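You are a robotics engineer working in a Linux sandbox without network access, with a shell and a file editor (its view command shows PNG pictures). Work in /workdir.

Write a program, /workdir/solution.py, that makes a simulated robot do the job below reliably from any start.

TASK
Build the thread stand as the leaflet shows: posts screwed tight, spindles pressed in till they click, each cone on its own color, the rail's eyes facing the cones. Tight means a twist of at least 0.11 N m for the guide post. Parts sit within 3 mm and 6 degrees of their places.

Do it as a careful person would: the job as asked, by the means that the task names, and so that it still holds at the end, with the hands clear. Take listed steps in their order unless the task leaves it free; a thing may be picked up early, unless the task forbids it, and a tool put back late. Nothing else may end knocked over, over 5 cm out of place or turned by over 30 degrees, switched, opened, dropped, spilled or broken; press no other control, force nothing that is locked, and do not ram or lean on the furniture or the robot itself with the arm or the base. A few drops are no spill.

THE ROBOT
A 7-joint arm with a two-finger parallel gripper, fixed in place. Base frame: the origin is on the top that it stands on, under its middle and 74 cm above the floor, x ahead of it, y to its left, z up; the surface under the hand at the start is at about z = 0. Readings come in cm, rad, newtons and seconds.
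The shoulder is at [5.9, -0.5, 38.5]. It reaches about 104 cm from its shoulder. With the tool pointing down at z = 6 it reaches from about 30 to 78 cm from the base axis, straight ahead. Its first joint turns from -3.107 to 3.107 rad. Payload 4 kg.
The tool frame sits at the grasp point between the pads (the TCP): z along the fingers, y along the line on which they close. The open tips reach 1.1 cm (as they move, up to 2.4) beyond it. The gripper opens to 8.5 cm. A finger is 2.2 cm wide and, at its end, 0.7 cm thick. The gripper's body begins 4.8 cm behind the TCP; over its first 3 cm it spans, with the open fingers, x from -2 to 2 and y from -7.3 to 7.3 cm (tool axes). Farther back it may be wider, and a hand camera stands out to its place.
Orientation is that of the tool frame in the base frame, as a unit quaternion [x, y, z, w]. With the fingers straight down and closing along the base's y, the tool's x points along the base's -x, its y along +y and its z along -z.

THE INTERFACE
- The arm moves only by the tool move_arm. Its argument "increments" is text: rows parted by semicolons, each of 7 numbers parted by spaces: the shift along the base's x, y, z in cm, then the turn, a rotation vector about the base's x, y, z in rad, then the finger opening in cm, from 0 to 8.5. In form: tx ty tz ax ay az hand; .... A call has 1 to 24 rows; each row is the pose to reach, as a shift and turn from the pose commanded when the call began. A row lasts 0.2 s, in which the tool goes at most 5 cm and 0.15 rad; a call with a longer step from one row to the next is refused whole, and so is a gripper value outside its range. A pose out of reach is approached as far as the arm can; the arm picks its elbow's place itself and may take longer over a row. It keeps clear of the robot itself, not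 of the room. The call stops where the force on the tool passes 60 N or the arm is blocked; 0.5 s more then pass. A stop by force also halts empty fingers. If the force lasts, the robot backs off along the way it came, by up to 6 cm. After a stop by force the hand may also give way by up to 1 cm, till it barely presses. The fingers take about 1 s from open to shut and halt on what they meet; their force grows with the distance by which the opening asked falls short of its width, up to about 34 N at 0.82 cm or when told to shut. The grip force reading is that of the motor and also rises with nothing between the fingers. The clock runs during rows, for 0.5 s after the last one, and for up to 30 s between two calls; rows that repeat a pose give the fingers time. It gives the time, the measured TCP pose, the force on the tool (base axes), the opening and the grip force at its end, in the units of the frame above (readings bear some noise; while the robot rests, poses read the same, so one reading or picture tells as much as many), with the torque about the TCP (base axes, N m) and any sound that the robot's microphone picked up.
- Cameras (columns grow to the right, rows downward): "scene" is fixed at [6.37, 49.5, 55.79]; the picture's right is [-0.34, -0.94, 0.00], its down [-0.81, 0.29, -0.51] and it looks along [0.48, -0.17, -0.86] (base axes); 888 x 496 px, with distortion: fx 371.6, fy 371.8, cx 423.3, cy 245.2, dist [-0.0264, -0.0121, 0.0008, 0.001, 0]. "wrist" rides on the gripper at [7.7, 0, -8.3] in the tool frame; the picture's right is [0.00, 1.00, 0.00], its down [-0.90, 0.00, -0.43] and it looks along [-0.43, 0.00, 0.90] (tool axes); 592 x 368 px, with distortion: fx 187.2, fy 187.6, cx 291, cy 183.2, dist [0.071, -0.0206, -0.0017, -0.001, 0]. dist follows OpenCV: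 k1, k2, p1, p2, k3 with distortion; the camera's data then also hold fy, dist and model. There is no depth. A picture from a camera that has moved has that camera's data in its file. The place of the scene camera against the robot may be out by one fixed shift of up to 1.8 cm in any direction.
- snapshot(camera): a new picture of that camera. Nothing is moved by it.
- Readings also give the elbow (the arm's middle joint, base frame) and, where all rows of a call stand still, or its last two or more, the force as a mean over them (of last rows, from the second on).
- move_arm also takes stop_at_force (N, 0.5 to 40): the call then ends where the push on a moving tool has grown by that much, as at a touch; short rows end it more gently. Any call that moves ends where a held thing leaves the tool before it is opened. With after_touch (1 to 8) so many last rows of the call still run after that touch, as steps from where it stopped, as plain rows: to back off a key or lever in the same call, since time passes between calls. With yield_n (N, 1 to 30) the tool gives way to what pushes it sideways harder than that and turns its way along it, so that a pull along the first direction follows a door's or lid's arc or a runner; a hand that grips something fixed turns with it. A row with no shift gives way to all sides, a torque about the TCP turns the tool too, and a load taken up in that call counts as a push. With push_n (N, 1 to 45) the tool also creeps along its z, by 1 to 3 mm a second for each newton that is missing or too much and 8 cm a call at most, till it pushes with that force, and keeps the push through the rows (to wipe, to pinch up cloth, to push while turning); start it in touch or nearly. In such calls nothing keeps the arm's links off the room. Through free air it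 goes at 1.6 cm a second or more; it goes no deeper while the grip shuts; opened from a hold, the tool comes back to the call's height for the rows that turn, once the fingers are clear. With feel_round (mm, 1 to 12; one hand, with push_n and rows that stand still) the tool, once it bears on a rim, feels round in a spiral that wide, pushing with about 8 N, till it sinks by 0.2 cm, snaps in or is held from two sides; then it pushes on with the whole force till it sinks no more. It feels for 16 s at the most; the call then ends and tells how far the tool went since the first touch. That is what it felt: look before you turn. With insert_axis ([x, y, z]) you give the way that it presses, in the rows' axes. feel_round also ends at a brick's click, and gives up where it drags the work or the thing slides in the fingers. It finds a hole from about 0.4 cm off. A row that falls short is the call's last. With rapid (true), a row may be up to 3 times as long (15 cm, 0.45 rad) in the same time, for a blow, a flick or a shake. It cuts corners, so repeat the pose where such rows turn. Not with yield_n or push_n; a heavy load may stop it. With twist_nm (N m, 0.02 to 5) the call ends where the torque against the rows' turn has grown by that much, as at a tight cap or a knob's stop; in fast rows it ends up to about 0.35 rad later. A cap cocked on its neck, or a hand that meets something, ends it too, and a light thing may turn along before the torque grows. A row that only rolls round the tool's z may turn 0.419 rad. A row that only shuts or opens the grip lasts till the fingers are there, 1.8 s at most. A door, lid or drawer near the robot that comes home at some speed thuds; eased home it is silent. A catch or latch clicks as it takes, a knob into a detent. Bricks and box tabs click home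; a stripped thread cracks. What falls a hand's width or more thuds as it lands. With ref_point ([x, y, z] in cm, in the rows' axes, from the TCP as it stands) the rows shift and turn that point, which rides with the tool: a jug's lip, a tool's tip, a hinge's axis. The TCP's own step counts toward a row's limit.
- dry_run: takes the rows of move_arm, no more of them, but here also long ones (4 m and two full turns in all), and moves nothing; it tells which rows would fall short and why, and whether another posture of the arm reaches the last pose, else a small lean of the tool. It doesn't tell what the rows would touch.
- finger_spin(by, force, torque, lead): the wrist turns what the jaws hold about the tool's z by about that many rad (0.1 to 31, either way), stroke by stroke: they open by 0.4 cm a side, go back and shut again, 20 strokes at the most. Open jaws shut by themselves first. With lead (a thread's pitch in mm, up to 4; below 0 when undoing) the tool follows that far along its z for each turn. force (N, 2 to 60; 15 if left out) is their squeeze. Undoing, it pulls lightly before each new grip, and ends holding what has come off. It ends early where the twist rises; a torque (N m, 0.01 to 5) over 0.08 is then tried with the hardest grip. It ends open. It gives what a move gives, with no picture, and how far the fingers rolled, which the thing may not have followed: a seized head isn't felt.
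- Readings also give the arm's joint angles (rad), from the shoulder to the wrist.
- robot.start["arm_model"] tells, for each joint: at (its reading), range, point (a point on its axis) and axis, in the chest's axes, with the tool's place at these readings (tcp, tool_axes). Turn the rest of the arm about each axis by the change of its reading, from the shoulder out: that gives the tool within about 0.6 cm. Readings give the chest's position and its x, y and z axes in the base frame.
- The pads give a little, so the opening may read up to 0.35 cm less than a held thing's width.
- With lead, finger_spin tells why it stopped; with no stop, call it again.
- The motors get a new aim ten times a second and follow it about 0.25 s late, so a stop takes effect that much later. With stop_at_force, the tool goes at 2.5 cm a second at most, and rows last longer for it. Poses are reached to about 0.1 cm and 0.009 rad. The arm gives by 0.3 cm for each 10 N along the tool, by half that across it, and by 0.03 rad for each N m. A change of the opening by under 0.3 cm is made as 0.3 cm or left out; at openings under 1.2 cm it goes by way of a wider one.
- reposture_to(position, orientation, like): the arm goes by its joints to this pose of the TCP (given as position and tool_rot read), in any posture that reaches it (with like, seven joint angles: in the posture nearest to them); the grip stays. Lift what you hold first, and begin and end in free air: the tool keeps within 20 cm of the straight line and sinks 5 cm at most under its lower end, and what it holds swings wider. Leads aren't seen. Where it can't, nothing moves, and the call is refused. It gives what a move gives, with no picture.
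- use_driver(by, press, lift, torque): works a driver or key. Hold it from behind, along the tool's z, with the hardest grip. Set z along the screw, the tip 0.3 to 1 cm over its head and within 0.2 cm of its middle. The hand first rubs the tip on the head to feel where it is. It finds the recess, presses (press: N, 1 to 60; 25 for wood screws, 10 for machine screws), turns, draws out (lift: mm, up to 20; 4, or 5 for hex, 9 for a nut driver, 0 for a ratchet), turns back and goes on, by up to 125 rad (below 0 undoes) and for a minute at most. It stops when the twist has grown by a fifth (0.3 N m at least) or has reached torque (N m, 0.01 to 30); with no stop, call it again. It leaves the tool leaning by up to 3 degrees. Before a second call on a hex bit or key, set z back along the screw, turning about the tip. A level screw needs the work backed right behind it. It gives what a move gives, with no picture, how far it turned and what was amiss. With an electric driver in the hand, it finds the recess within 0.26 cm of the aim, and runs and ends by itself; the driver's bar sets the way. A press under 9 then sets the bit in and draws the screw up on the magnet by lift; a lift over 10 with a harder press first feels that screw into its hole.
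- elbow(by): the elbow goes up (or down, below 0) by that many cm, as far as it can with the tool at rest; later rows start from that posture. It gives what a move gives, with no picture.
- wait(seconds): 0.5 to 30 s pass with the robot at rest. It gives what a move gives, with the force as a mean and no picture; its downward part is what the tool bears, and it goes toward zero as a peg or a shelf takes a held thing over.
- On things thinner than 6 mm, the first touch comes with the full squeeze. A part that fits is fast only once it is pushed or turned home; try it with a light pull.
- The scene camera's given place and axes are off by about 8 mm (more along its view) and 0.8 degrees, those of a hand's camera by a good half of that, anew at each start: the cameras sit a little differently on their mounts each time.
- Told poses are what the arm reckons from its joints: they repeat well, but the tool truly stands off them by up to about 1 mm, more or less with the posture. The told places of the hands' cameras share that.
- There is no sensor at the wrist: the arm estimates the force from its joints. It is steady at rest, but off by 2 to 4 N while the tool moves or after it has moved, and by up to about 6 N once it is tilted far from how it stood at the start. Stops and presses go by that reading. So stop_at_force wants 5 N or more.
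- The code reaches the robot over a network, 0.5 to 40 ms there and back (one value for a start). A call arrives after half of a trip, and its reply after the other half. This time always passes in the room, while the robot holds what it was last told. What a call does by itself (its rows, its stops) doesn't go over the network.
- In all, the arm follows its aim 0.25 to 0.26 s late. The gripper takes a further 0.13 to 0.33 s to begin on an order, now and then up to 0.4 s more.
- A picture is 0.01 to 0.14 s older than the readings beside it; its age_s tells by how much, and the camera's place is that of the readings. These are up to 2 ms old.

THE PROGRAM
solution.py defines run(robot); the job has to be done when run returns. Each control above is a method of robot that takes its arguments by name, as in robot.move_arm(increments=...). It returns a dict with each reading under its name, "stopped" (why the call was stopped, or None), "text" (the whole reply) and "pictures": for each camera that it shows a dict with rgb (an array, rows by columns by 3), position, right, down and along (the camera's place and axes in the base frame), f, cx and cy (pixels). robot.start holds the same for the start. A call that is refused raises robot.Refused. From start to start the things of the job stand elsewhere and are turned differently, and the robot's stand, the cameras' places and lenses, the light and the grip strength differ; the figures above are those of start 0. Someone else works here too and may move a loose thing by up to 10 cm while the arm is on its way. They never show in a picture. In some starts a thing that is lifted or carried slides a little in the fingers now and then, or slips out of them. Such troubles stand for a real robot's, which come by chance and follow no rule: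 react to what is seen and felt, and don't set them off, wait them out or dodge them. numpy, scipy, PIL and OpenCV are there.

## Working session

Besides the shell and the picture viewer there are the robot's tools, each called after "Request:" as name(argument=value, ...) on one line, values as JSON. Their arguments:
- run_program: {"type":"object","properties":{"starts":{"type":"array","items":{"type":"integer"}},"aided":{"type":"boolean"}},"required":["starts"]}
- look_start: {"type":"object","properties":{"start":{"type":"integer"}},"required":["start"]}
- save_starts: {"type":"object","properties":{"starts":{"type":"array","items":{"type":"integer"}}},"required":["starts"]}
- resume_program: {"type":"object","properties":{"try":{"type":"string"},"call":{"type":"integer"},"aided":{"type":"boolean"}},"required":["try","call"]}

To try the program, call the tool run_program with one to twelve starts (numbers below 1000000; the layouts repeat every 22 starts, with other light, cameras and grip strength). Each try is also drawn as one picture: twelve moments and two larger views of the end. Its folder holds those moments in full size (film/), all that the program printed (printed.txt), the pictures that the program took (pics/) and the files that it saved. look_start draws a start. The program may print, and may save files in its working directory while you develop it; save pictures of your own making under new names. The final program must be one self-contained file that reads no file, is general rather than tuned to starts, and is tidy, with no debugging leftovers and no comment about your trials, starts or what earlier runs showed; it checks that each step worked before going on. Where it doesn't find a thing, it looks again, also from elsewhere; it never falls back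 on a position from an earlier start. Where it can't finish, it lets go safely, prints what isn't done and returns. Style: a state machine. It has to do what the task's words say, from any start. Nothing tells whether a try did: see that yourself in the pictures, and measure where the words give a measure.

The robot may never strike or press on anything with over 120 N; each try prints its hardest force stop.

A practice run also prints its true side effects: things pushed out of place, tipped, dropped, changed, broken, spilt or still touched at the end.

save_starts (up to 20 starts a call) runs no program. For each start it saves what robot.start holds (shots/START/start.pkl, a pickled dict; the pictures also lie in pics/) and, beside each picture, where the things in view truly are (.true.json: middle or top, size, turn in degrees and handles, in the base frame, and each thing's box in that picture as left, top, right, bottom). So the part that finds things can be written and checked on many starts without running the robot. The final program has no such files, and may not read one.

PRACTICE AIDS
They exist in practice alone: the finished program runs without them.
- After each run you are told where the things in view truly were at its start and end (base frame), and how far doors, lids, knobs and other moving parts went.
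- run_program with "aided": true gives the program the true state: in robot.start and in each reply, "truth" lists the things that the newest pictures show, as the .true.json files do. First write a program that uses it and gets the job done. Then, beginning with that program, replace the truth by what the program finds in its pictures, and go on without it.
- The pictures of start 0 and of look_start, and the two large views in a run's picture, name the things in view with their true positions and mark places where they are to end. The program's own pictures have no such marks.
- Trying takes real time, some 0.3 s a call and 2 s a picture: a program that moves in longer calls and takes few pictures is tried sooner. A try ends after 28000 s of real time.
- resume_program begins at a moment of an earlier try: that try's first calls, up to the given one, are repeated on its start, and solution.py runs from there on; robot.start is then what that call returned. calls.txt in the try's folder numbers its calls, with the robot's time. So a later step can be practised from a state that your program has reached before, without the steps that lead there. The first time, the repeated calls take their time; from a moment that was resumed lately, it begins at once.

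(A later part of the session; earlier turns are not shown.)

```bash
cd /workdir; cat src/40_scene* src/50_arm*
```

```text
# ---------------------------------------------------------------- what is known of the table

FOUND, CERTAIN = 0.42, 0.6  # figures of measure() from which a part counts as seen, and as plainly seen
UNKNOWN_TOP = 21.0  # until the table is surveyed, the hand stays over this height


class Part:
    def __init__(self, name, shape):
        self.name, self.shape = name, shape
        self.pose = None  # None while its place is unknown
        self.home = False  # whether it was felt or heard to go all the way into its seat
        self.done = False  # and then seen to stay there

    def distance(self, points):
        return self.shape.distance(self.pose.local(points))

    @property
    def middle(self):
        return self.pose(UP * self.shape.length / 2)

    @property
    def upright(self):
        return self.pose.axis[2] > np.cos(12 * DEG)


def along(origin, axis):
    """A pose with this z axis whose x is level."""
    x = unit(np.cross(UP, axis)) if abs(axis[2]) < 0.999 else unit(np.cross([0, 1, 0], axis))
    return Pose(origin, np.column_stack([x, np.cross(axis, x), axis]))


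class Scene:
    def __init__(self):
        self.mount = np.zeros(6)
        self.mat_colour = None
        self.base = self.mat = self.bank = None
        self.holders, self.surveyed = [], False
        self.posts = [Part("guide post", POST) for _ in STUDS]
        self.spindles = [Part("spindle", SPINDLE) for _ in RINGS]
        self.cones = {colour: Part(colour + " cone", cone_shape(colour)) for colour in RINGS}
        self.cushion, self.rail = Part("pincushion", CUSHION), Part("rail", RAIL)
        self.parts = [*self.cones.values(), self.rail, *self.posts, *self.spindles, self.cushion]

    def others(self, *but):
        return [part for part in self.parts if part.pose and part not in but]

    def board(self):
        return Block.between(self.base, [*(BOARD_MIDDLE - BOARD_HALF), -BASE_TOP], [*(BOARD_MIDDLE + BOARD_HALF), 0])

    def slabs(self):
        """The flat things that parts may rest on, with the heights of their tops."""
        mat = Block.between(self.mat, [*-MAT_HALF, -5], [*MAT_HALF, 0])
        return [(mat, MAT_TOP), *((holder, HOLDER_TOP) for holder in self.holders), (self.board(), BASE_TOP)]

    def ground(self, points):
        """The height of what lies under points."""
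        low = np.asarray(points) * [1, 1, 0] + 0.5 * UP
        return np.max([np.where(slab.distance(low) < 0, top, 0.0) for slab, top in self.slabs()], 0)

    def clearance(self, points, radii, but=(), floors=1.0):
        """The least gap between balls and all that is known; gaps to the flat things count floors times."""
        if not self.surveyed:
            return (points[..., 2] - radii - UNKNOWN_TOP).min(-1)
        flat = [Block(Pose([0, 0, 0]), [UP], [0]), *(slab for slab, _ in self.slabs()),
                Block.between(self.base, [*np.subtract(BRASS_RING, 2.4), -1], [*np.add(BRASS_RING, 2.4), BRASS_HEIGHT]),
                *(Block.between(self.base, [x - 0.3, y - 0.3, -1], [x + 0.3, y + 0.3, STUD_HEIGHT]) for x, y in STUDS)]
        gaps = [(solid.distance(points) - radii).min(-1) * floors for solid in flat]
        gaps += [(solid.distance(points) - radii).min(-1) for solid in [self.bank, *self.others(*but)]]
        return np.min(gaps, 0)

    def learn_colour(self, views):
        """Takes the mat's colour from just round the base."""
        rim = self.base(grid(np.arange(-14, 21), [-7, -6, 11, 12], [MAT_TOP - BASE_TOP]))
        seen = [view.sample(view.colour, rim) for view in views]
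        self.mat_colour = np.median(np.vstack([values[ok] for values, ok in seen]), 0)

    def classify(self, view):
        """Sorts a picture's pixels by material, allowing for its exposure."""
        frame, half = (self.mat, MAT_HALF) if self.mat else (self.base.shifted((MAT_TOP - BASE_TOP) * UP), [30, 16])
        values, ok = view.sample(view.colour, frame(grid(np.arange(-half[0], half[0]), np.arange(-half[1], half[1]), [0])))
        ok &= (np.abs(values - self.mat_colour) < [0.08, 0.08, 0.6]).all(-1)
        view.classify([*self.mat_colour[:2], np.median(values[ok, 2]) if ok.sum() > 40 else self.mat_colour[2]])

    def covers(self, part, views, others=None):
        """For each view, where other things hide a part, and where the ring that it belongs in camouflages it."""
        patches = []
        if part is self.cushion:
            patches = [self.base(np.vstack([circle(*BRASS_RING, z, BRASS_RADIUS, 20)[0] for z in (0, BRASS_HEIGHT)]))]
        for colour in set(part.shape.colours) & set(RINGS):
            inner, outer = (self.base(circle(*RINGS[colour], 0, radius, 20)[0]) for radius in RING_RADII)
            patches = np.stack([inner, outer, np.roll(inner, 1, 0), np.roll(outer, 1, 0)], 1)
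        return [view.cover(self.others(part) if others is None else others, patches) for view in views]

    def add_holder(self, parts):
        """A holder lies under parts that stand in a row."""
        feet = np.array([part.pose.p for part in parts if part.pose and part.upright and part.pose.p[2] < 2])
        if len(feet) > 1:
            first, last = max(((a, b) for a in feet for b in feet), key=lambda ab: np.linalg.norm(ab[0] - ab[1]))
            self.holders.append(Block.between(level(at_height(first, 0), bearing(last - first)),
                                              [-2.2, -1.9, 0], [np.linalg.norm(last - first) + 2.2, 1.9, HOLDER_TOP]))

    def sunk_to(self, pose):
        """The height under which a part at this pose is out of sight."""
        return self.ground(pose.p) + 0.05 if pose.axis[2] > 0.9 else -np.inf

    def lying(self, shape, centres, ways):
        """Origins and axes of a part that lies over these points, headed these ways."""
        radii = [RAIL.half[1]] * 2 if shape is RAIL else {SPINDLE: (0.8, 0.55), CUSHION: (2.19, 2.19)}.get(
            shape, shape.radius(np.array([0.25, 0.75]) * shape.length))
        low, high = (centres * [1, 1, 0] + k * shape.length * ways for k in (-0.25, 0.25))
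        low, high = (p + (self.ground(p) + r)[:, None] * UP for p, r in zip((low, high), radii))
        return (low + high) / 2 - shape.length / 2 * unit(high - low), unit(high - low)

    def resting_poses(self, shape, centres, lying):
        """Origins and axes of a part that stands or lies with its middle over these points."""
        if not lying:
            return centres + self.ground(centres)[:, None] * UP, np.tile(UP, (len(centres), 1))
        ways = np.array([heading(a) for a in np.arange(0, 360, 7.5 if shape.length > 10 else 15) * DEG])
        return self.lying(shape, np.repeat(centres, len(ways), 0), np.tile(ways, (len(centres), 1)))

    def search(self, part, views, near=None, radius=np.inf):
        """Looks for a part anywhere on the table, or near a point; sets its pose and tells whether it is found."""
        shape, part.pose = part.shape, None
        covers = self.covers(part, views)
        cells = self.mat(grid(np.arange(-55, 55, 0.5), np.arange(-21, 32, 0.5), [0])) * [1, 1, 0]
        if near is not None:
            cells = cells[np.linalg.norm((cells - near)[:, :2], axis=-1) < radius]
        cells = cells[self.bank.distance(cells + 2 * UP) > -2]
        shares, guesses = [view.share(shape.colours) for view in views], []
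        for lying in ([True] if shape is RAIL else [False, True]):
            rise = shape.radius(np.array(shape.length / 2)) if lying else shape.length / 2
            middles = cells + (self.ground(cells) + rise)[:, None] * UP
            seen = [view.sample(share, middles, cover) for view, share, cover in zip(views, shares, covers)]
            votes = sum(values * ok for values, ok in seen) / (sum(ok for _, ok in seen) + 0.3)
            centres = cells[np.argsort(-votes)[:min((votes > 0.3).sum(), 400 if lying else 3000)]]
            if len(centres):
                origins, axes = self.resting_poses(shape, centres, lying)
                alike, sight = likeness(shape, origins, axes, views, covers)
                alike, middles = alike * (sight > 0.4), origins + axes * shape.length / 2
                for _ in range(4):
                    i = np.argmax(alike)
                    guesses.append((alike[i], along(origins[i], axes[i])))
                    alike[(np.linalg.norm(middles - middles[i], axis=-1) < 3) & (axes @ axes[i] > 0.5)] = -1
        results = []
        for _, part.pose in [guess for guess in guesses if guess[0] > max(g[0] for g in guesses) - 0.25]:
            results.append((self.measure(part, views, rough=True), part.pose))
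        quality, part.pose = max(results, key=lambda result: result[0], default=(0, None))
        if quality < FOUND:
            part.pose = None
        return part.pose is not None

    def at_rest(self, part, pose):
        """The pose of plain rest that a pose is close to, or None."""
        shape, ground = part.shape, float(self.ground(pose.p))
        if pose.axis[2] > np.cos(7 * DEG):
            sunk = {(POST, HOLDER_TOP): 1.4, (POST, BASE_TOP): 0 if part.home else -THREAD,
                    (SPINDLE, HOLDER_TOP): 1.3, (SPINDLE, BASE_TOP): 1.25}.get((shape, ground), 0)
            rest = Pose(at_height(pose(UP * shape.length / 2), ground - sunk))
            return rest if abs(rest.p[2] - pose.p[2]) < (1.2 if shape is POST else 0.8) else None
        origin, axis = self.lying(shape, pose(UP * shape.length / 2)[None], unit(pose.axis * [1, 1, 0])[None])
        rest = Pose(origin[0], swing(pose.axis, axis[0]) @ pose.R)
        return rest if angle_between(rest.axis, pose.axis) < 6 * DEG and abs(rest.p[2] - pose.p[2]) < 0.7 else None

    def measure(self, part, views, rough=False):
        """Refines a part's pose, and gives a figure from 0 to 1 for how well the pictures bear it out."""
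        shape, upright, results = part.shape, part.upright, []
        covers, floor = self.covers(part, views), self.sunk_to(part.pose)

        def freedom(shift, height, lean, turn):
            frame = level(pose(UP * shape.length / 2), bearing(pose.axis))
            return Freedom(frame, [shift, shift, height, lean, lean, 0 if upright else turn])

        for askew in ((0, 1) if rough else (0,)):
            pose = part.pose
            if rough:
                pose = improve_likeness(shape, pose, freedom(0.8, 0.6 * askew, 0.07 * askew, 0.15), views, covers, floor)
                pose = fit_edges(shape, pose, freedom(0.5, 0.5 * askew, 0.05 * askew, 0.1), views, covers, (9, 6, 4), floor)[0]
            rest = self.at_rest(part, pose)
            pose, lean = rest or pose, 0.03 if rest is None else 0.01 if shape in (POST, SPINDLE) or not upright else 0.002
            pose, met = fit_edges(shape, pose, freedom(0.5, 0.05 if rest else 0.3, lean, 0.08), views, covers, floor=floor)
            alike, sight = likeness(shape, pose.p[None], pose.axis[None], views, covers, floor)
            quality = (2 * alike[0] + met) / 3 * min(sight[0] / 0.3, 1) if alike[0] > 0.2 and met > 0.35 else 0.0
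            results.append((quality - 0.05 * (rest is None), pose))
        quality, pose = max(results, key=lambda result: result[0])
        part.pose = self.find_eyes(pose, views) if shape is RAIL and (rough or part.home) else pose
        return quality

    def measure_held(self, part, tool, view):
        """Refines the pose of a part in the fingers: it may have slid or swung along the pads, and a cone may rock."""
        shape, covers, floor, results = part.shape, self.covers(part, [view], []), self.sunk_to(part.pose), []
        rock, sway = 0.05 if part in self.cones.values() else 0.004, 0 if shape is CUSHION else 0.15
        wide = Freedom(tool @ Pose(1.5 * UP), [0.8, 0.02, 1.0, rock, sway, 0])
        narrow = Freedom(wide.frame, [0.15, 0.04, 0.25, rock / 2, sway / 5, 0.004])
        afar = [fit_edges(shape, pose, wide, [view], covers, (16, 10, 6), floor)[0]
                for pose in (part.pose, improve_likeness(shape, part.pose, wide, [view], covers, floor))]
        for start in [part.pose, *afar]:
            pose, met = fit_edges(shape, start, narrow, [view], covers, floor=floor)
            alike = likeness(shape, pose.p[None], pose.axis[None], [view], covers, floor)[0][0]
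            results.append(((alike + met) / 2 - 0.04 * (start is not part.pose), pose))
        quality, part.pose = max(results, key=lambda result: result[0])
        return quality

    def is_missing(self, part, view):
        """Whether a picture has a good sight of a part's place and does not show it there."""
        alike, sight = likeness(part.shape, part.pose.p[None], part.pose.axis[None], [view],
                                self.covers(part, [view]), self.sunk_to(part.pose))
        return sight[0] > 0.5 and alike[0] < 0.12 and np.linalg.norm(part.middle - view.pose.p) < 50

    def move_base(self, pose):
        for part in self.others():
            if part.done:
                part.pose = pose @ self.base.inverse() @ part.pose
        self.base = pose

    def track_base(self, views):
        """Measures the base anew, and shifts what is fixed on it; tells whether it is seen."""
        known = self.base
        for moved in (False, True):
            if moved:
                guess = search_base(views, known.p, 16)[0]
                self.move_base(Pose(at_height(guess.p, known.p[2]), guess.R))
            covers = [view.cover(self.others()) for view in views]
            if sum(view.find_edges(BOARD, self.base, cover, 2)[3] for view, cover in zip(views, covers)) < 50:
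                break
            base, met = fit_edges(BOARD, self.base, Freedom(self.base, [0.5, 0.5, 0, 0, 0, 0.03]), views, covers,
                                  (12, 8, 5, 3, 2) if moved else (5, 3, 2))
            if met > 0.55:
                self.move_base(base)
                return True
        self.move_base(known)
        return False

    @staticmethod
    def find_eyes(pose, views):
        """The rail's pose with its x on the side where thin rings stand out from what lies within and round them."""
        rings = np.array([np.vstack([circle(2.6, h, 0, r, 12)[0] for h in RAIL.eyes]) for r in (0.15, 0.6, 1.05)])

        def contrast(trial, view, shift):
            (within, wire, without), seen = view.sample(view.colour, trial(rings[..., [0, 2, 1]] + shift * UP))
            return (np.sqrt(((wire - within) * (wire - without) @ [1, 1, 0.25]).clip(0)) * seen.all(0)).sum()

        return max((pose, pose @ level([0, 0, 0], np.pi)),
                   key=lambda trial: sum(max(contrast(trial, view, shift) for shift in (-0.3, 0, 0.3)) for view in views))

# ---------------------------------------------------------------- the arm

DOWN = np.diag([1.0, -1.0, -1.0])  # the tool with its fingers down and its x along the base's x
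CAMERA = np.array([7.7, 0.0, -8.3])  # in the tool's frame
WRIST_TO_TCP, WRIST_REACH = 30.95, 72.3
WIDE_OPEN = 8.5


class Setback(Exception):
    """Something did not go as planned; the job backs off and takes stock."""


class Slip(Setback):
    """The held part has left the fingers."""


def tool_at(point, yaw, pitch=0.0):
    """A tool pose whose x is headed along yaw and whose fingers are pitched that way."""
    return Pose(point, rot(yaw * UP) @ DOWN @ rot([0, pitch, 0]))


def tilt_of(tool):
    return angle_between(tool.axis, -UP)


class Arm:
    def __init__(self, robot, scene):
        self.robot, self.scene = robot, scene
        self.held = self.grip = None  # the part in the fingers, and its pose in the tool's frame
        self.held_width = 0.0
        self.opening = WIDE_OPEN
        self.note(robot.start)
        self.aim = self.tool  # the pose commanded, round which the measured one scatters
        points = np.array(robot.start["arm_model"]["point"]) + robot.start["chest position"]
        self.shoulder = at_height(points[0], points[1][2])

    def note(self, reply, aim=None):
        """Takes in the readings after a call that was to end at the aim."""
        self.tool = Pose(reply["position"], Rotation.from_quat(reply["tool_rot"]).as_matrix())
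        self.joints, self.width = reply["joint angles"], reply["grip_width"]
        self.force, self.stopped = np.array(reply["contact_force"]), reply.get("stopped") or ""
        self.aim = self.tool if self.stopped or aim is None else aim
        miss = self.aim.inverse() @ self.tool
        if abs(self.force[2]) < 4 and (np.linalg.norm(miss.p) > 0.17 or np.linalg.norm(rotvec(miss.R)) > 0.015):
            self.aim = self.tool
        part = self.held
        if part:
            part.pose = self.tool @ self.grip
            if part.shape is SPINDLE and any(sound in str(reply.get("heard")) for sound in ("snap", "click")):
                part.home = True
            if "left the tool" in self.stopped or self.width < 0.6 * self.held_width:
                self.held, part.pose = None, Pose(at_height(part.pose.p, self.scene.ground(part.pose.p)), part.pose.R)
                raise Slip(f"the {part.name} slipped out of the fingers")
        return reply

    def span(self, tool):
        """From the shoulder to the wrist."""
        return tool.p - WRIST_TO_TCP * tool.axis - self.shoulder

    def roll(self, tool):
        """About how far the last joint is turned at a pose."""
        return wrap(bearing((swing(tool.axis, -UP) @ tool.R)[:, 0]) - bearing(self.span(tool)))

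    def reaches(self, tool):
        return 30 < np.linalg.norm(self.span(tool)) < WRIST_REACH and abs(self.roll(tool)) < 168 * DEG

    def coordinates(self, tool):
        """Position, heading and lean of a pose; a straight line in them keeps the last joint in its range."""
        roll = self.roll(tool)
        if tool is self.tool:
            roll = self.joints[6] + wrap(roll - self.joints[6])
        yaw = bearing(self.span(tool)) + roll
        return np.r_[tool.p, yaw, (rot(-yaw * UP) @ rotvec(swing(-UP, tool.axis)))[:2]]

    def line(self, stops, step):
        """Poses along straight lines through coordinates, drawn in where they would be out of reach."""
        poses = []
        for a, b in zip(stops, stops[1:]):
            count = np.ceil(max(np.linalg.norm((b - a)[:3]) / step, np.linalg.norm((b - a)[3:]) / 0.1, 1e-3))
            for c in np.linspace(a, b, int(count) + 1)[1:]:
                tool = Pose(c[:3], rot(c[3] * UP) @ rot([c[4], c[5], 0]) @ DOWN)
                span = self.span(tool)
                excess = np.hypot(*span[:2]) - np.sqrt(max(WRIST_REACH ** 2 - span[2] ** 2, 0))
                poses.append(tool.shifted(-max(excess, 0) * unit(span * [1, 1, 0])))
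        return poses

    def clearance(self, tools, opening, load=None, but=(), floors=1.0):
        """The gap that the hand keeps at each pose; load is (shape, grip) of a part in it."""
        balls = hand_balls(opening)
        if load:
            own = load[0].balls()
            balls = np.vstack([balls, np.c_[load[1](own[:, :3]), own[:, 3]]])
        return self.scene.clearance(np.array([tool(balls[:, :3]) for tool in tools]), balls[:, 3], but, floors)

    def gaps(self, tools, opening=None):
        """Clearances of the hand as it is now, with what it holds."""
        if self.held:
            return self.clearance(tools, self.width, (self.held.shape, self.grip), [self.held])
        return self.clearance(tools, opening or self.opening)

    def rows(self, tools):
        steps = [(*(tool.p - self.aim.p), *rotvec(tool.R @ self.aim.R.T), self.opening) for tool in tools]
        return ";".join(" ".join(f"{value:.4f}" for value in step) for step in steps)

    def follow(self, tools, **options):
        """Moves through poses a row apart; tells whether it was stopped on the way."""
        for i in range(0, len(tools), 24):
            self.note(self.robot.move_arm(increments=self.rows(tools[i:i + 24]), **options), tools[i:i + 24][-1])
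            if self.stopped:
                return True
        return False

    def can_follow(self, tools):
        """Asks the robot whether it could go through these poses."""
        picked = [tools[i] for i in np.unique(np.linspace(0, len(tools) - 1, 24).round().astype(int))]
        try:
            return "fall short" not in self.robot.dry_run(increments=self.rows(picked))["text"]
        except self.robot.Refused:
            return False

    def route(self, goal, opening):
        """The lowest way to a pose, up, over and down, that keeps clear of everything; None if there is none."""
        start, end = self.coordinates(self.tool), self.coordinates(goal)
        margin = min(1.5, *(self.gaps([self.tool, goal], opening) - 0.15))
        step = 2.5 if self.held else 3.5
        for height in [None, *np.arange(max(start[2], end[2]), 44, 2.5)]:
            a, b = (np.r_[c[:2], height or c[2], c[3:]] for c in (start, end))
            for turns in ([], [np.r_[a[:3], b[3:]]], [np.r_[b[:3], a[3:]]]):
                stops = [start, a, *turns, b, end]
                stops = [c for c, last in zip(stops, [None, *stops]) if last is None or np.abs(c - last).max() > 1e-6]
                if len(stops) == 1:
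                    return [goal]
                if self.gaps(self.line(stops, 1.2), opening).min() > margin:
                    tools = self.line(stops, step)
                    if self.can_follow(tools):
                        return tools
        return None

    def travel(self, goal, opening=None):
        """Goes to a pose through free air."""
        opening = 0.0 if self.held else opening or self.opening
        if abs(opening - self.opening) > 0.3 and self.gaps([self.tool], opening)[0] > 0.3:
            self.set_fingers(opening)
        tools = self.route(goal, self.opening)
        if tools is None:
            raise Setback("there is no free way for the hand")
        if self.follow(tools + tools[-1:]) or np.linalg.norm(self.tool.p - goal.p) > 0.8:
            raise Setback("the arm was stopped on its way")
        if abs(opening - self.opening) > 0.3:
            self.set_fingers(opening)

    def go_straight(self, goal, step=1.0, **options):
        """Goes straight to a pose nearby; tells whether it was stopped on the way."""
        shift, turn = goal.p - self.aim.p, rotvec(goal.R @ self.aim.R.T)
        count = int(max(np.linalg.norm(shift) / step, np.linalg.norm(turn) / 0.06)) + 1
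        return self.follow([Pose(self.aim.p + t * shift, rot(t * turn) @ self.aim.R)
                            for t in np.linspace(0, 1, count + 1)[1:]], **options)

    def shift(self, by, step=1.0, **options):
        return self.go_straight(self.aim.shifted(by), step, **options)

    def bring(self, own, point, turn=np.eye(3)):
        """Brings a point of the tool's frame to a point nearby, turning the tool as well."""
        goal = Pose(point - turn @ self.tool.R @ own, turn @ self.aim.R)
        self.go_straight(goal)
        if self.aim is self.tool and not self.stopped:
            self.go_straight(goal)

    def lower(self, by, force):
        """Goes down to a touch that is due after so far, slowly at the last; tells whether it touched."""
        depths = np.r_[np.arange(by - 1.0, 0.2, -0.45)[::-1], np.arange(by + 1.0, max(by - 0.9, 0.05), -0.2)[::-1]]
        return self.follow([self.aim.shifted(-depth * UP) for depth in depths], stop_at_force=force)

    def back_out(self, way, most=14.0):
        """Moves the way given until the hand and its load are in free air."""
        lengths = np.arange(0.5, most, 0.5)
        tools = [self.tool.shifted(way * length) for length in lengths]
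        gaps = np.where([np.linalg.norm(self.span(tool)) < WRIST_REACH + 0.5 for tool in tools], self.gaps(tools), -9)
        self.go_straight(Pose(tools[np.argmax(np.minimum(gaps, 1.7))].p, self.aim.R), step=1.2)

    def set_fingers(self, opening):
        self.opening = float(np.clip(opening, 0, WIDE_OPEN))
        self.follow([self.aim] * 2)

    def let_go(self):
        self.held = None
        self.set_fingers(self.width + 1.3)

    def right_elbow(self):
        """Brings the elbow back up if it has wandered to one side."""
        if abs(self.joints[2]) > 0.8:
            self.note(self.robot.elbow(by=15), self.aim)

    def look(self):
        """A picture from the wrist camera."""
        picture = self.robot.snapshot(camera="wrist")["pictures"]["wrist"]
        view = View(picture, self.scene.mount, self.tool, self.width)
        if self.scene.mat_colour is not None:
            self.scene.classify(view)
        return view

    def viewpoint(self, target, distance, roll, pitch):
        """The tool pose that has the target ahead of the fingers in the picture, from this distance."""
        tool = tool_at([0, 0, 0], bearing(target - self.shoulder) + roll, pitch)
        return tool.shifted(target - tool(CAMERA + distance * np.array([-0.21, 0, 0.98])))

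    def look_at(self, target, distance, roll=None, pitch=12 * DEG, unlike=()):
        """Takes a picture of a point from a free place, near the angles asked and unlike the views given.

        Gives a list with the view in it, or an empty one if there is no such place.
        """
        roll = np.clip(self.roll(self.tool), -2, 2) if roll is None else roll
        choices = []
        for more, turn, lean in grid([0, 4, 9], np.arange(-135, 136, 22.5) * DEG, np.arange(-24, 37, 12) * DEG):
            tool = self.viewpoint(target, distance + more, turn, lean)
            if self.reaches(tool) and all(angle_between(tool(CAMERA) - target, v.pose.p - target) > 0.4 for v in unlike):
                choices.append((more / 10 + abs(turn - roll) / 2 + 2 * abs(lean - pitch), tool))
        tools = [tool for _, tool in sorted(choices, key=lambda choice: choice[0])]
        for tool in islice((tool for tool in tools if self.gaps([tool], WIDE_OPEN)[0] > 2), 12):
            if self.route(tool, self.opening):
                self.travel(tool, WIDE_OPEN)
                return [self.look()]
        return []
```

```bash
cd /workdir; cat src/60_plan*; cat dev/patch.py
```

```text
# ---------------------------------------------------------------- choosing grips and places

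MOST_TILT = 52 * DEG  # of the tool from straight down


class Seat:
    """A part's place on the base. Heights are those of the part's lower end over the base's top."""

    def __init__(self, name, parts, place, entry, sunk, home):
        self.name, self.parts, self.place, self.shape = name, parts, place, parts[0].shape
        self.entry, self.sunk, self.home = entry, sunk, home  # at the first touch; surely in; as far as it is pushed
        self.part, self.tries = None, 0

    def holds(self, part, base):
        """Whether a part is in this seat, fastened or not."""
        pose = base.inverse() @ part.pose
        if self.shape is RAIL:
            holes = np.array(sorted(pose(RAIL.hole_centres), key=lambda hole: hole[0]))
            return pose.R[1, 0] < 0 and np.abs(holes - np.c_[STUDS, [self.home + RAIL.half[1]] * 2]).max() < 0.5
        play = 0.5 if self.shape in (POST, SPINDLE, CUSHION) else 0.25
        return angle_between(pose.axis, UP) < 5 * DEG and pose.p[2] < self.sunk and np.linalg.norm(pose.p[:2] - self.place) < play


def seats_of(scene):
    """The seats in the leaflet's order."""
    return [*(Seat("a guide post screwed onto its stud", scene.posts, stud, STUD_HEIGHT, 0.75, THREAD) for stud in STUDS),
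            *(Seat(f"a spindle pressed into the {colour} ring", scene.spindles, place, 0.0, -0.7, -1.2)
              for colour, place in RINGS.items()),
            *(Seat(f"the {colour} cone on its spindle", [scene.cones[colour]], place, 7.0, 0.6, 0.0)
              for colour, place in RINGS.items()),
            Seat("the pincushion in the brass ring", [scene.cushion], BRASS_RING, BRASS_HEIGHT, 0.3, 0.0),
            Seat("the rail on the posts' pins", [scene.rail], (0.0, STUDS[0][1]), POST.length, 14.85, 14.5)]


def rail_at(underside, eyes):
    """The level rail with the middle of its underside at a point and its eyes headed that way."""
    x = heading(eyes)
    pose = Pose([0, 0, 0], np.column_stack([x, UP, np.cross(x, UP)]))
    return pose.shifted(underside - pose([0, -RAIL.half[1], RAIL.length / 2]))


def turned_over(rail):
    """The rail's pose as it reads from its other end; it looks the same either way."""
    return rail @ Pose(RAIL.length * UP, DOWN)


class Plan:
    """Where to grip a part and where to take it."""

    def __init__(self, pick, grip, width, opening=None):
        self.pick, self.grip = pick, grip  # the tool's pose, and the part's in the tool's frame
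        self.width, self.opening = width, opening  # of the fingers on the part, and on their way to it
        self.goal, self.seated = None, False  # the part's pose at the end (none if it stays), and whether it is its seat


class Planner:
    def __init__(self, arm):
        self.arm, self.scene = arm, arm.scene

    @staticmethod
    def grips(part, fetch):
        """Yields (cost, tool pose in the part's frame, width) for the ways to hold a part; more if it is only fetched."""
        shape = part.shape
        if shape is RAIL:
            flat = abs(part.pose.R[2, 1]) > 0.6
            for offset, turn in grid([3.7, 5.5] + fetch * [-4, 8, -8, 10.4, -10.4], np.arange(0, 360, 90) * DEG):
                if (abs(np.sin(turn)) > 0.5) == flat:
                    for way in (-1, 1):
                        pose = Pose(UP * shape.length / 2, rot(turn * UP) @ DOWN @ rot([0, way * np.pi / 2, 0]))
                        yield abs(offset) / 3, pose @ Pose([-offset, 0, 0]), 2 * RAIL.half[0 if flat else 1]
            return
        pitches = (0, 10, 20, 28, 36, 44) if part.upright else (42, 50, 66, 90, 114, 135)
        for pitch in {sign * p * DEG for p in pitches for sign in (-1, 1)}:
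            on_foot = min(1.6 + 2.2 * np.cos(pitch), 3.25)  # the pads are to reach the pincushion's wooden foot
            heights = {POST: [12.8, 10, 7.5] + fetch * [5, 2.5], SPINDLE: [5.95, 5.0] + fetch * [2.3, 7.4],
                       CUSHION: [on_foot, on_foot - 0.75]}.get(shape, [6.3, 4.7] + fetch * [3.0])
            for rank, height in enumerate(heights):
                width = 2 * (shape.r.max() if shape is CUSHION else shape.radius(height - 1.5 * (shape.r.max() > 2)))
                for turn in np.arange(0, 360, 15) * DEG:
                    yield 0.5 * rank + 3.8 * abs(pitch), tool_at(height * UP, turn, pitch), width

    def picks(self, part, fetch=False):
        """Yields the plans to pick a part up that are in reach and clear, the easiest first, with their costs.

        A lying part that is only to be fetched to a better place may be gripped askew: the pads set it square.
        """
        arm, choices = self.arm, []
        slants = [(0, 0)]
        if fetch and not part.upright:
            slants = grid(range(-18, 19, 3), [0]) if part.shape is RAIL else grid([0], [-36, -18, 0, 18, 36])
        for cost, hold, width in self.grips(part, fetch):
            for lean, skew in np.array(slants) * DEG:
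                pick = part.pose @ level([0, 0, 0], lean) @ hold
                pick.R = rot(skew * UP) @ pick.R
                needed = width / np.cos(skew) + 2.2 * np.tan(abs(skew))
                if needed < 7.4 and tilt_of(pick) < MOST_TILT and arm.reaches(pick) and arm.reaches(pick.shifted(2 * UP)):
                    strain = (arm.roll(pick) / 2.2) ** 4 + 2 * (not arm.reaches(pick.shifted(-5 * pick.axis)))
                    choices.append((cost + strain + 19 * abs(lean) + 8 * abs(skew) + 3 * abs(pick.R[2, 1])
                                    + 0.1 * abs(arm.roll(pick) - arm.roll(arm.tool)), len(choices), hold, pick, width, needed))
        for cost, _, hold, pick, width, needed in sorted(choices):
            lift = self.lift_off_ground(part, pick, width)
            if lift is None:
                continue
            pick = pick @ Pose(lift)
            way_in = [pick.shifted(-back * pick.axis) for back in (0, 1.5, 3, 5, 7)]
            closed = arm.clearance([pick], width, but=[part], floors=10)[0]
            for room in (1.8, 0.9) if closed > 0.3 else ():
                opening = min(needed + room, WIDE_OPEN)
                gap = min(closed, arm.clearance(way_in, opening, but=[part], floors=10).min())
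                if gap > 0.3:
                    yield cost + 2 * max(1.3 - gap, 0) + 3 * (room < 1), Plan(pick, (hold @ Pose(lift)).inverse(), width, opening)
                    break

    def lift_off_ground(self, part, pick, width):
        """The shift, in the tool's frame, that keeps the fingertips off the ground and still on a lying part."""
        if part.upright:
            return np.zeros(3)
        axis = part.pose.axis @ pick.R
        away = -unit((UP - axis[2] * axis) * [1, 0, 1])
        tips = grid([-1.1, 1.1], [-width / 2 - 0.7, width / 2 + 0.7], [fingertip(width)])
        short = (self.scene.ground(pick(tips)) + 0.17 - pick(tips)[:, 2]).max()
        lift = max(short, 0) / max((pick.R @ away)[2], 0.2)
        return lift * away if (-tips @ away).max() - lift > (-0.25 if part.shape is RAIL else 0.25) else None

    def best_place(self, part, plan, goals, entry):
        """The (cost, goal) at which a part can best be lowered by entry with this grip; None if at none."""
        arm, choices = self.arm, []
        for cost, goal in goals:
            tool = goal @ plan.grip.inverse()
            if tilt_of(tool) < MOST_TILT and arm.reaches(tool) and arm.reaches(tool.shifted((entry + 2) * UP)):
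                roll = arm.roll(tool)
                choices.append((cost + (roll / 2.2) ** 4 + 0.15 * abs(roll - arm.roll(plan.pick)), len(choices), goal, tool))
        best = None
        for cost, _, goal, tool in sorted(choices)[:30]:
            if best and cost >= best[0]:
                break
            ways = [tool.shifted(h * UP) for h in np.arange(0, entry + 3, 1.5)] + [tool.shifted(-h * tool.axis) for h in (2, 4, 6)]
            gap = arm.clearance(ways, plan.width + 1.2, but=[part], floors=10).min()
            if gap > 0.3 and (best is None or cost + 2 * max(2 - gap, 0) < best[0]):
                best = cost + 2 * max(2 - gap, 0), goal
        return best

    def seat_goals(self, seat):
        point = self.scene.base([*seat.place, seat.home])
        if seat.shape is RAIL:
            goal = rail_at(point, self.scene.base.yaw - np.pi / 2)
            return [(0, goal), (0, turned_over(goal))]
        return [(0, level(point, yaw)) for yaw in np.arange(0, 360, 15) * DEG]

    def free_goals(self, part, lying):
        """Poses on the roomiest spot of the mat at which a part can be gripped afresh."""
        scene, arm = self.scene, self.arm
        spots = scene.mat(grid(np.arange(-38, 39, 2), np.arange(-12, 13, 2), [0]))
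        room = np.min([solid.distance(spots + 0.5 * UP) for solid in [scene.board(), *scene.holders, *scene.others(part)]], 0)
        far = np.linalg.norm((spots - arm.shoulder)[:, :2], axis=-1)
        merit = np.minimum(room, 11) - (far - 60).clip(0) * 0.4 - 0.03 * np.linalg.norm(spots - part.middle, axis=-1)
        goals = []
        for rank in range(3):
            spot = spots[np.argmax(merit)]
            merit[np.linalg.norm(spots - spot, axis=-1) < 5] = -np.inf
            for yaw in np.arange(0, 360, 15) * DEG:
                goal = level(spot, yaw)
                if lying:
                    origin, axis = scene.lying(part.shape, spot[None], heading(yaw)[None])
                    level_now = rot(wrap(yaw - bearing(part.pose.axis)) * UP) @ part.pose.R
                    goal = Pose(origin[0], swing(level_now[:, 2], axis[0]) @ level_now)
                balls = part.shape.balls()
                if scene.clearance(goal(balls[:, :3]) + 0.3 * UP, balls[:, 3], [part], 10) > 1.5:
                    goals.append((rank, goal))
        return goals

    def pair(self, part, goals, entry, seated):
        """The best plan that takes a part to one of the goals, with its cost; None if there is none."""
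        best, tried = None, 0
        for cost, plan in self.picks(part, fetch=not seated):
            if not any(tilt_of(goal @ plan.grip.inverse()) < MOST_TILT for _, goal in goals):
                continue
            place, tried = self.best_place(part, plan, goals, entry), tried + 1
            if place and (best is None or cost + place[0] < best[0]):
                plan.goal, plan.seated = place[1], seated
                best = cost + place[0], plan
            if tried > (12 if best else 80):
                break
        return best

    def in_place(self, part):
        """A plan to grip a part from straight above where it stands; None if there is none."""
        plans = [(cost, plan) for cost, plan in self.picks(part) if tilt_of(plan.pick) < 5 * DEG]
        return min(plans, key=lambda choice: choice[0])[1] if plans else None

    def to_seat(self, part, seat):
        return self.pair(part, self.seat_goals(seat), seat.entry - seat.home, True)

    def onward(self, part, seat=None):
        """A plan for the part in the fingers: to the seat if it can go there as it is held, or else to a free spot."""
        plan = Plan(self.arm.tool, self.arm.grip, self.arm.width)
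        place = seat and self.best_place(part, plan, self.seat_goals(seat), seat.entry - seat.home)
        plan.seated = bool(place)
        for lying in ([True] if part.shape is RAIL else [False, True]):
            place = place or self.best_place(part, plan, self.free_goals(part, lying), 0)
        if not place:
            raise Setback(f"there is no place for the {part.name}")
        plan.goal = place[1]
        return plan

    def to_free_spot(self, part, seat):
        """A plan that stands a part up, or else lays it where it can be picked up for its seat."""
        if part.shape not in (POST, SPINDLE, RAIL):
            found = self.pair(part, self.free_goals(part, False), 0, False)
            if found or part.upright:
                return found
        goals, now = [], part.pose
        for cost, part.pose in self.free_goals(part, True)[::2]:
            onward = self.seat_goals(seat)[:2]
            for ease, plan in self.picks(part):
                if any(tilt_of(goal @ plan.grip.inverse()) < MOST_TILT for _, goal in onward):
                    goals.append((cost + ease, part.pose))
                    break
        part.pose = now
        return self.pair(part, goals, 0, False) if goals else None



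# ================= DEV ONLY =================
import pickle as _pk, time as _tm
np.set_printoptions(suppress=True, precision=2, linewidth=200)
_LIMIT = 1300
_NM = {'post': 'guide post', 'spindle': 'cone spindle', 'cone': 'quilting cone', 'pincushion': 'round pincushion', 'rail': 'thread guide rail'}
class _Out(Exception): pass
class _Rec:
    def __init__(s, r):
        s.r = r; s.Refused = r.Refused; s.start = r.start; s.log = [('start', {}, s.slim(r.start))]; s.truth = []; s.n = 0; s.job = None; s.t = 0; s.real = {}; s.text = []
    def slim(s, d):
        d = dict(d)
        if d.get('pictures'): d['pictures'] = {k: {**v, 'rgb': None} for k, v in d['pictures'].items()}
        return d
    def __getattr__(s, name):
        def call(**kw):
            s.n += 1; t0 = _tm.time()
            if s.t > _LIMIT: raise _Out
            try: r = getattr(s.r, name)(**kw)
            except s.Refused as e:
                s.log.append((name, kw, str(e))); _say('   REFUSED', name, str(e)[:200]); raise
            s.real[name] = s.real.get(name, 0) + _tm.time() - t0
            s.log.append((name, kw, s.slim(r))); s.t = r.get('time_s') or s.t
            if name == 'snapshot': s.truth = r.get('truth') or []
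            elif name == 'dry_run':
                if 'fall short' in r['text']: _say(f'   #{s.n} dry', r['text'][:160])
            elif r['stopped'] or r.get('heard') or len(kw) > 1 or abs(r['contact_force'][2]) > 7 or name != 'move_arm':
                o = {k[:6]: v for k, v in kw.items() if k not in ('increments', 'insert_axis')}
                _say(f'   #{s.n}', name[:6], o, r['position'], 'F', r['contact_force'], 'w', r['grip_width'], (r['stopped'] or '')[:60], r.get('heard') or '', r.get('fingers rolled') or '')
            return r
        return call
_LINES = []; _print = print
def _say(*a): _LINES.append(' '.join(map(str, a)))
def print(*a): _say('!!', *a); _print(f'[{_REC[0].t:.0f}]', *a)
_REC = [None]
def _err(p):
    if p.pose is None: return 'none'
    c = p.middle + (p.pose.R[:, 0] * 1.05 if p.shape is RAIL else 0)
    T = [t for t in _REC[0].truth if t['name'] == _NM[p.name.split()[-1]]]
    tilt = np.arccos(np.clip(p.pose.axis[2], -1, 1)) / DEG
    if not T: return f'at {c} tilt {tilt:.1f}'
    t = min(T, key=lambda t: np.linalg.norm(c - t['centre']))
    return f"at {c} err {c - t['centre']} tilt {tilt:.1f}/{t.get('tilt')}" + (f" yaw {bearing(p.pose.axis) / DEG:.1f}/{t.get('yaw')}" if tilt > 45 else '')
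def _wrap(cls, name, after):
    f = getattr(cls, name)
    def g(*a, **k):
        r = f(*a, **k); after(r, *a, **k); return r
    g.__name__ = name; setattr(cls, name, g)
def _patch():
    depth = [0]
    for n in [n for n in vars(Job) if not n.startswith('_') and n not in ('run', 'height', 'find_parts', 'withdraw', 'measure_in_hand', 'look_round', 'seen_seated')]:
        def mk(f, n):
            def g(s, *a):
                _say(f'== {n} #{_REC[0].n} t={_REC[0].t:.0f} {s.part.name if s.part else ""} q={np.round(s.arm.joints, 1)[2:]}'); return f(s, *a)
            g.__name__ = n; return g
        setattr(Job, n, mk(getattr(Job, n), n))
    f0 = Scene.search
    def srch(s, p, *a, **k):
        depth[0] += 1; r = f0(s, p, *a, **k); depth[0] -= 1; _say('   search', p.name, r, _err(p)); return r
    Scene.search = srch
    _wrap(Scene, 'measure', lambda r, s, p, v, rough=False: depth[0] or _say(f'   measure #{_REC[0].n} {p.name} q={r:.2f}', _err(p)))
    _wrap(Scene, 'measure_held', lambda r, s, p, t, v: _say(f'   held #{_REC[0].n} q={r:.2f} slid', t.local(p.middle) - _REC[0].job.arm.grip(UP * p.shape.length / 2), rotvec((t.inverse() @ p.pose).R @ _REC[0].job.arm.grip.R.T) / DEG, _err(p)))
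    def tb(r, s, v):
        T = [t for t in _REC[0].truth if 'base' in t['name']]
        _say('   base', r, s.base.p, f'{s.base.yaw / DEG:.2f}', T and s.base([*BOARD_MIDDLE, -.7]) - T[0]['centre'])
    _wrap(Scene, 'track_base', tb)
    _wrap(Scene, 'is_missing', lambda r, s, p, v: r and _say('   missing', p.name, _err(p)))
    _wrap(Job, 'calibrate_closely', lambda r, s: tb(list(map(float, np.round(s.scene.mount, 4))), s.scene, 0))
    _wrap(Job, 'make_plan', lambda r, s: _say(f'   plan roll {s.arm.roll(s.plan.pick) / DEG:.0f} tilt {tilt_of(s.plan.pick) / DEG:.0f} hold {s.plan.grip.inverse().p}', s.plan.goal and f'-> seated {s.plan.seated} {s.plan.goal.p} roll {s.arm.roll(s.plan.goal @ s.plan.grip.inverse()) / DEG:.0f} tilt {tilt_of(s.plan.goal @ s.plan.grip.inverse()) / DEG:.0f}'))
    _wrap(Job, 'sink', lambda r, s: _say(f'   sunk -> {r.__name__} h={s.height():.2f} off', s.scene.base.local(s.part.pose.p)[:2] - s.seat.place))
    _wrap(Job, 'seen_seated', lambda r, s: _say(f'   seated {r} off', (s.scene.base.local(s.part.middle)[:2] - s.seat.place).round(2)))
    _wrap(Job, 'accept', lambda r, s: _print(f'{s.part.name.split()[0][:5]}@{_REC[0].t:.0f}', end=' '))
def run(robot):
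    if _REC[0] is None: _patch()
    rec = _REC[0] = _Rec(robot); job = rec.job = Job(rec); t0 = _tm.time(); del _LINES[:]
    try: job.run()
    except _Out: _print('OUT OF TIME')
    finally:
        if type(robot).__name__ != 'World':
            _pk.dump(rec.log, open('log.pkl', 'wb')); open('trace.txt', 'w').write('\n'.join(_LINES))
        _print(f'real {_tm.time() - t0:.0f}s cpu {_tm.process_time():.0f}s calls {rec.n} robot {rec.t:.0f}', {k: int(v) for k, v in rec.real.items()})
```

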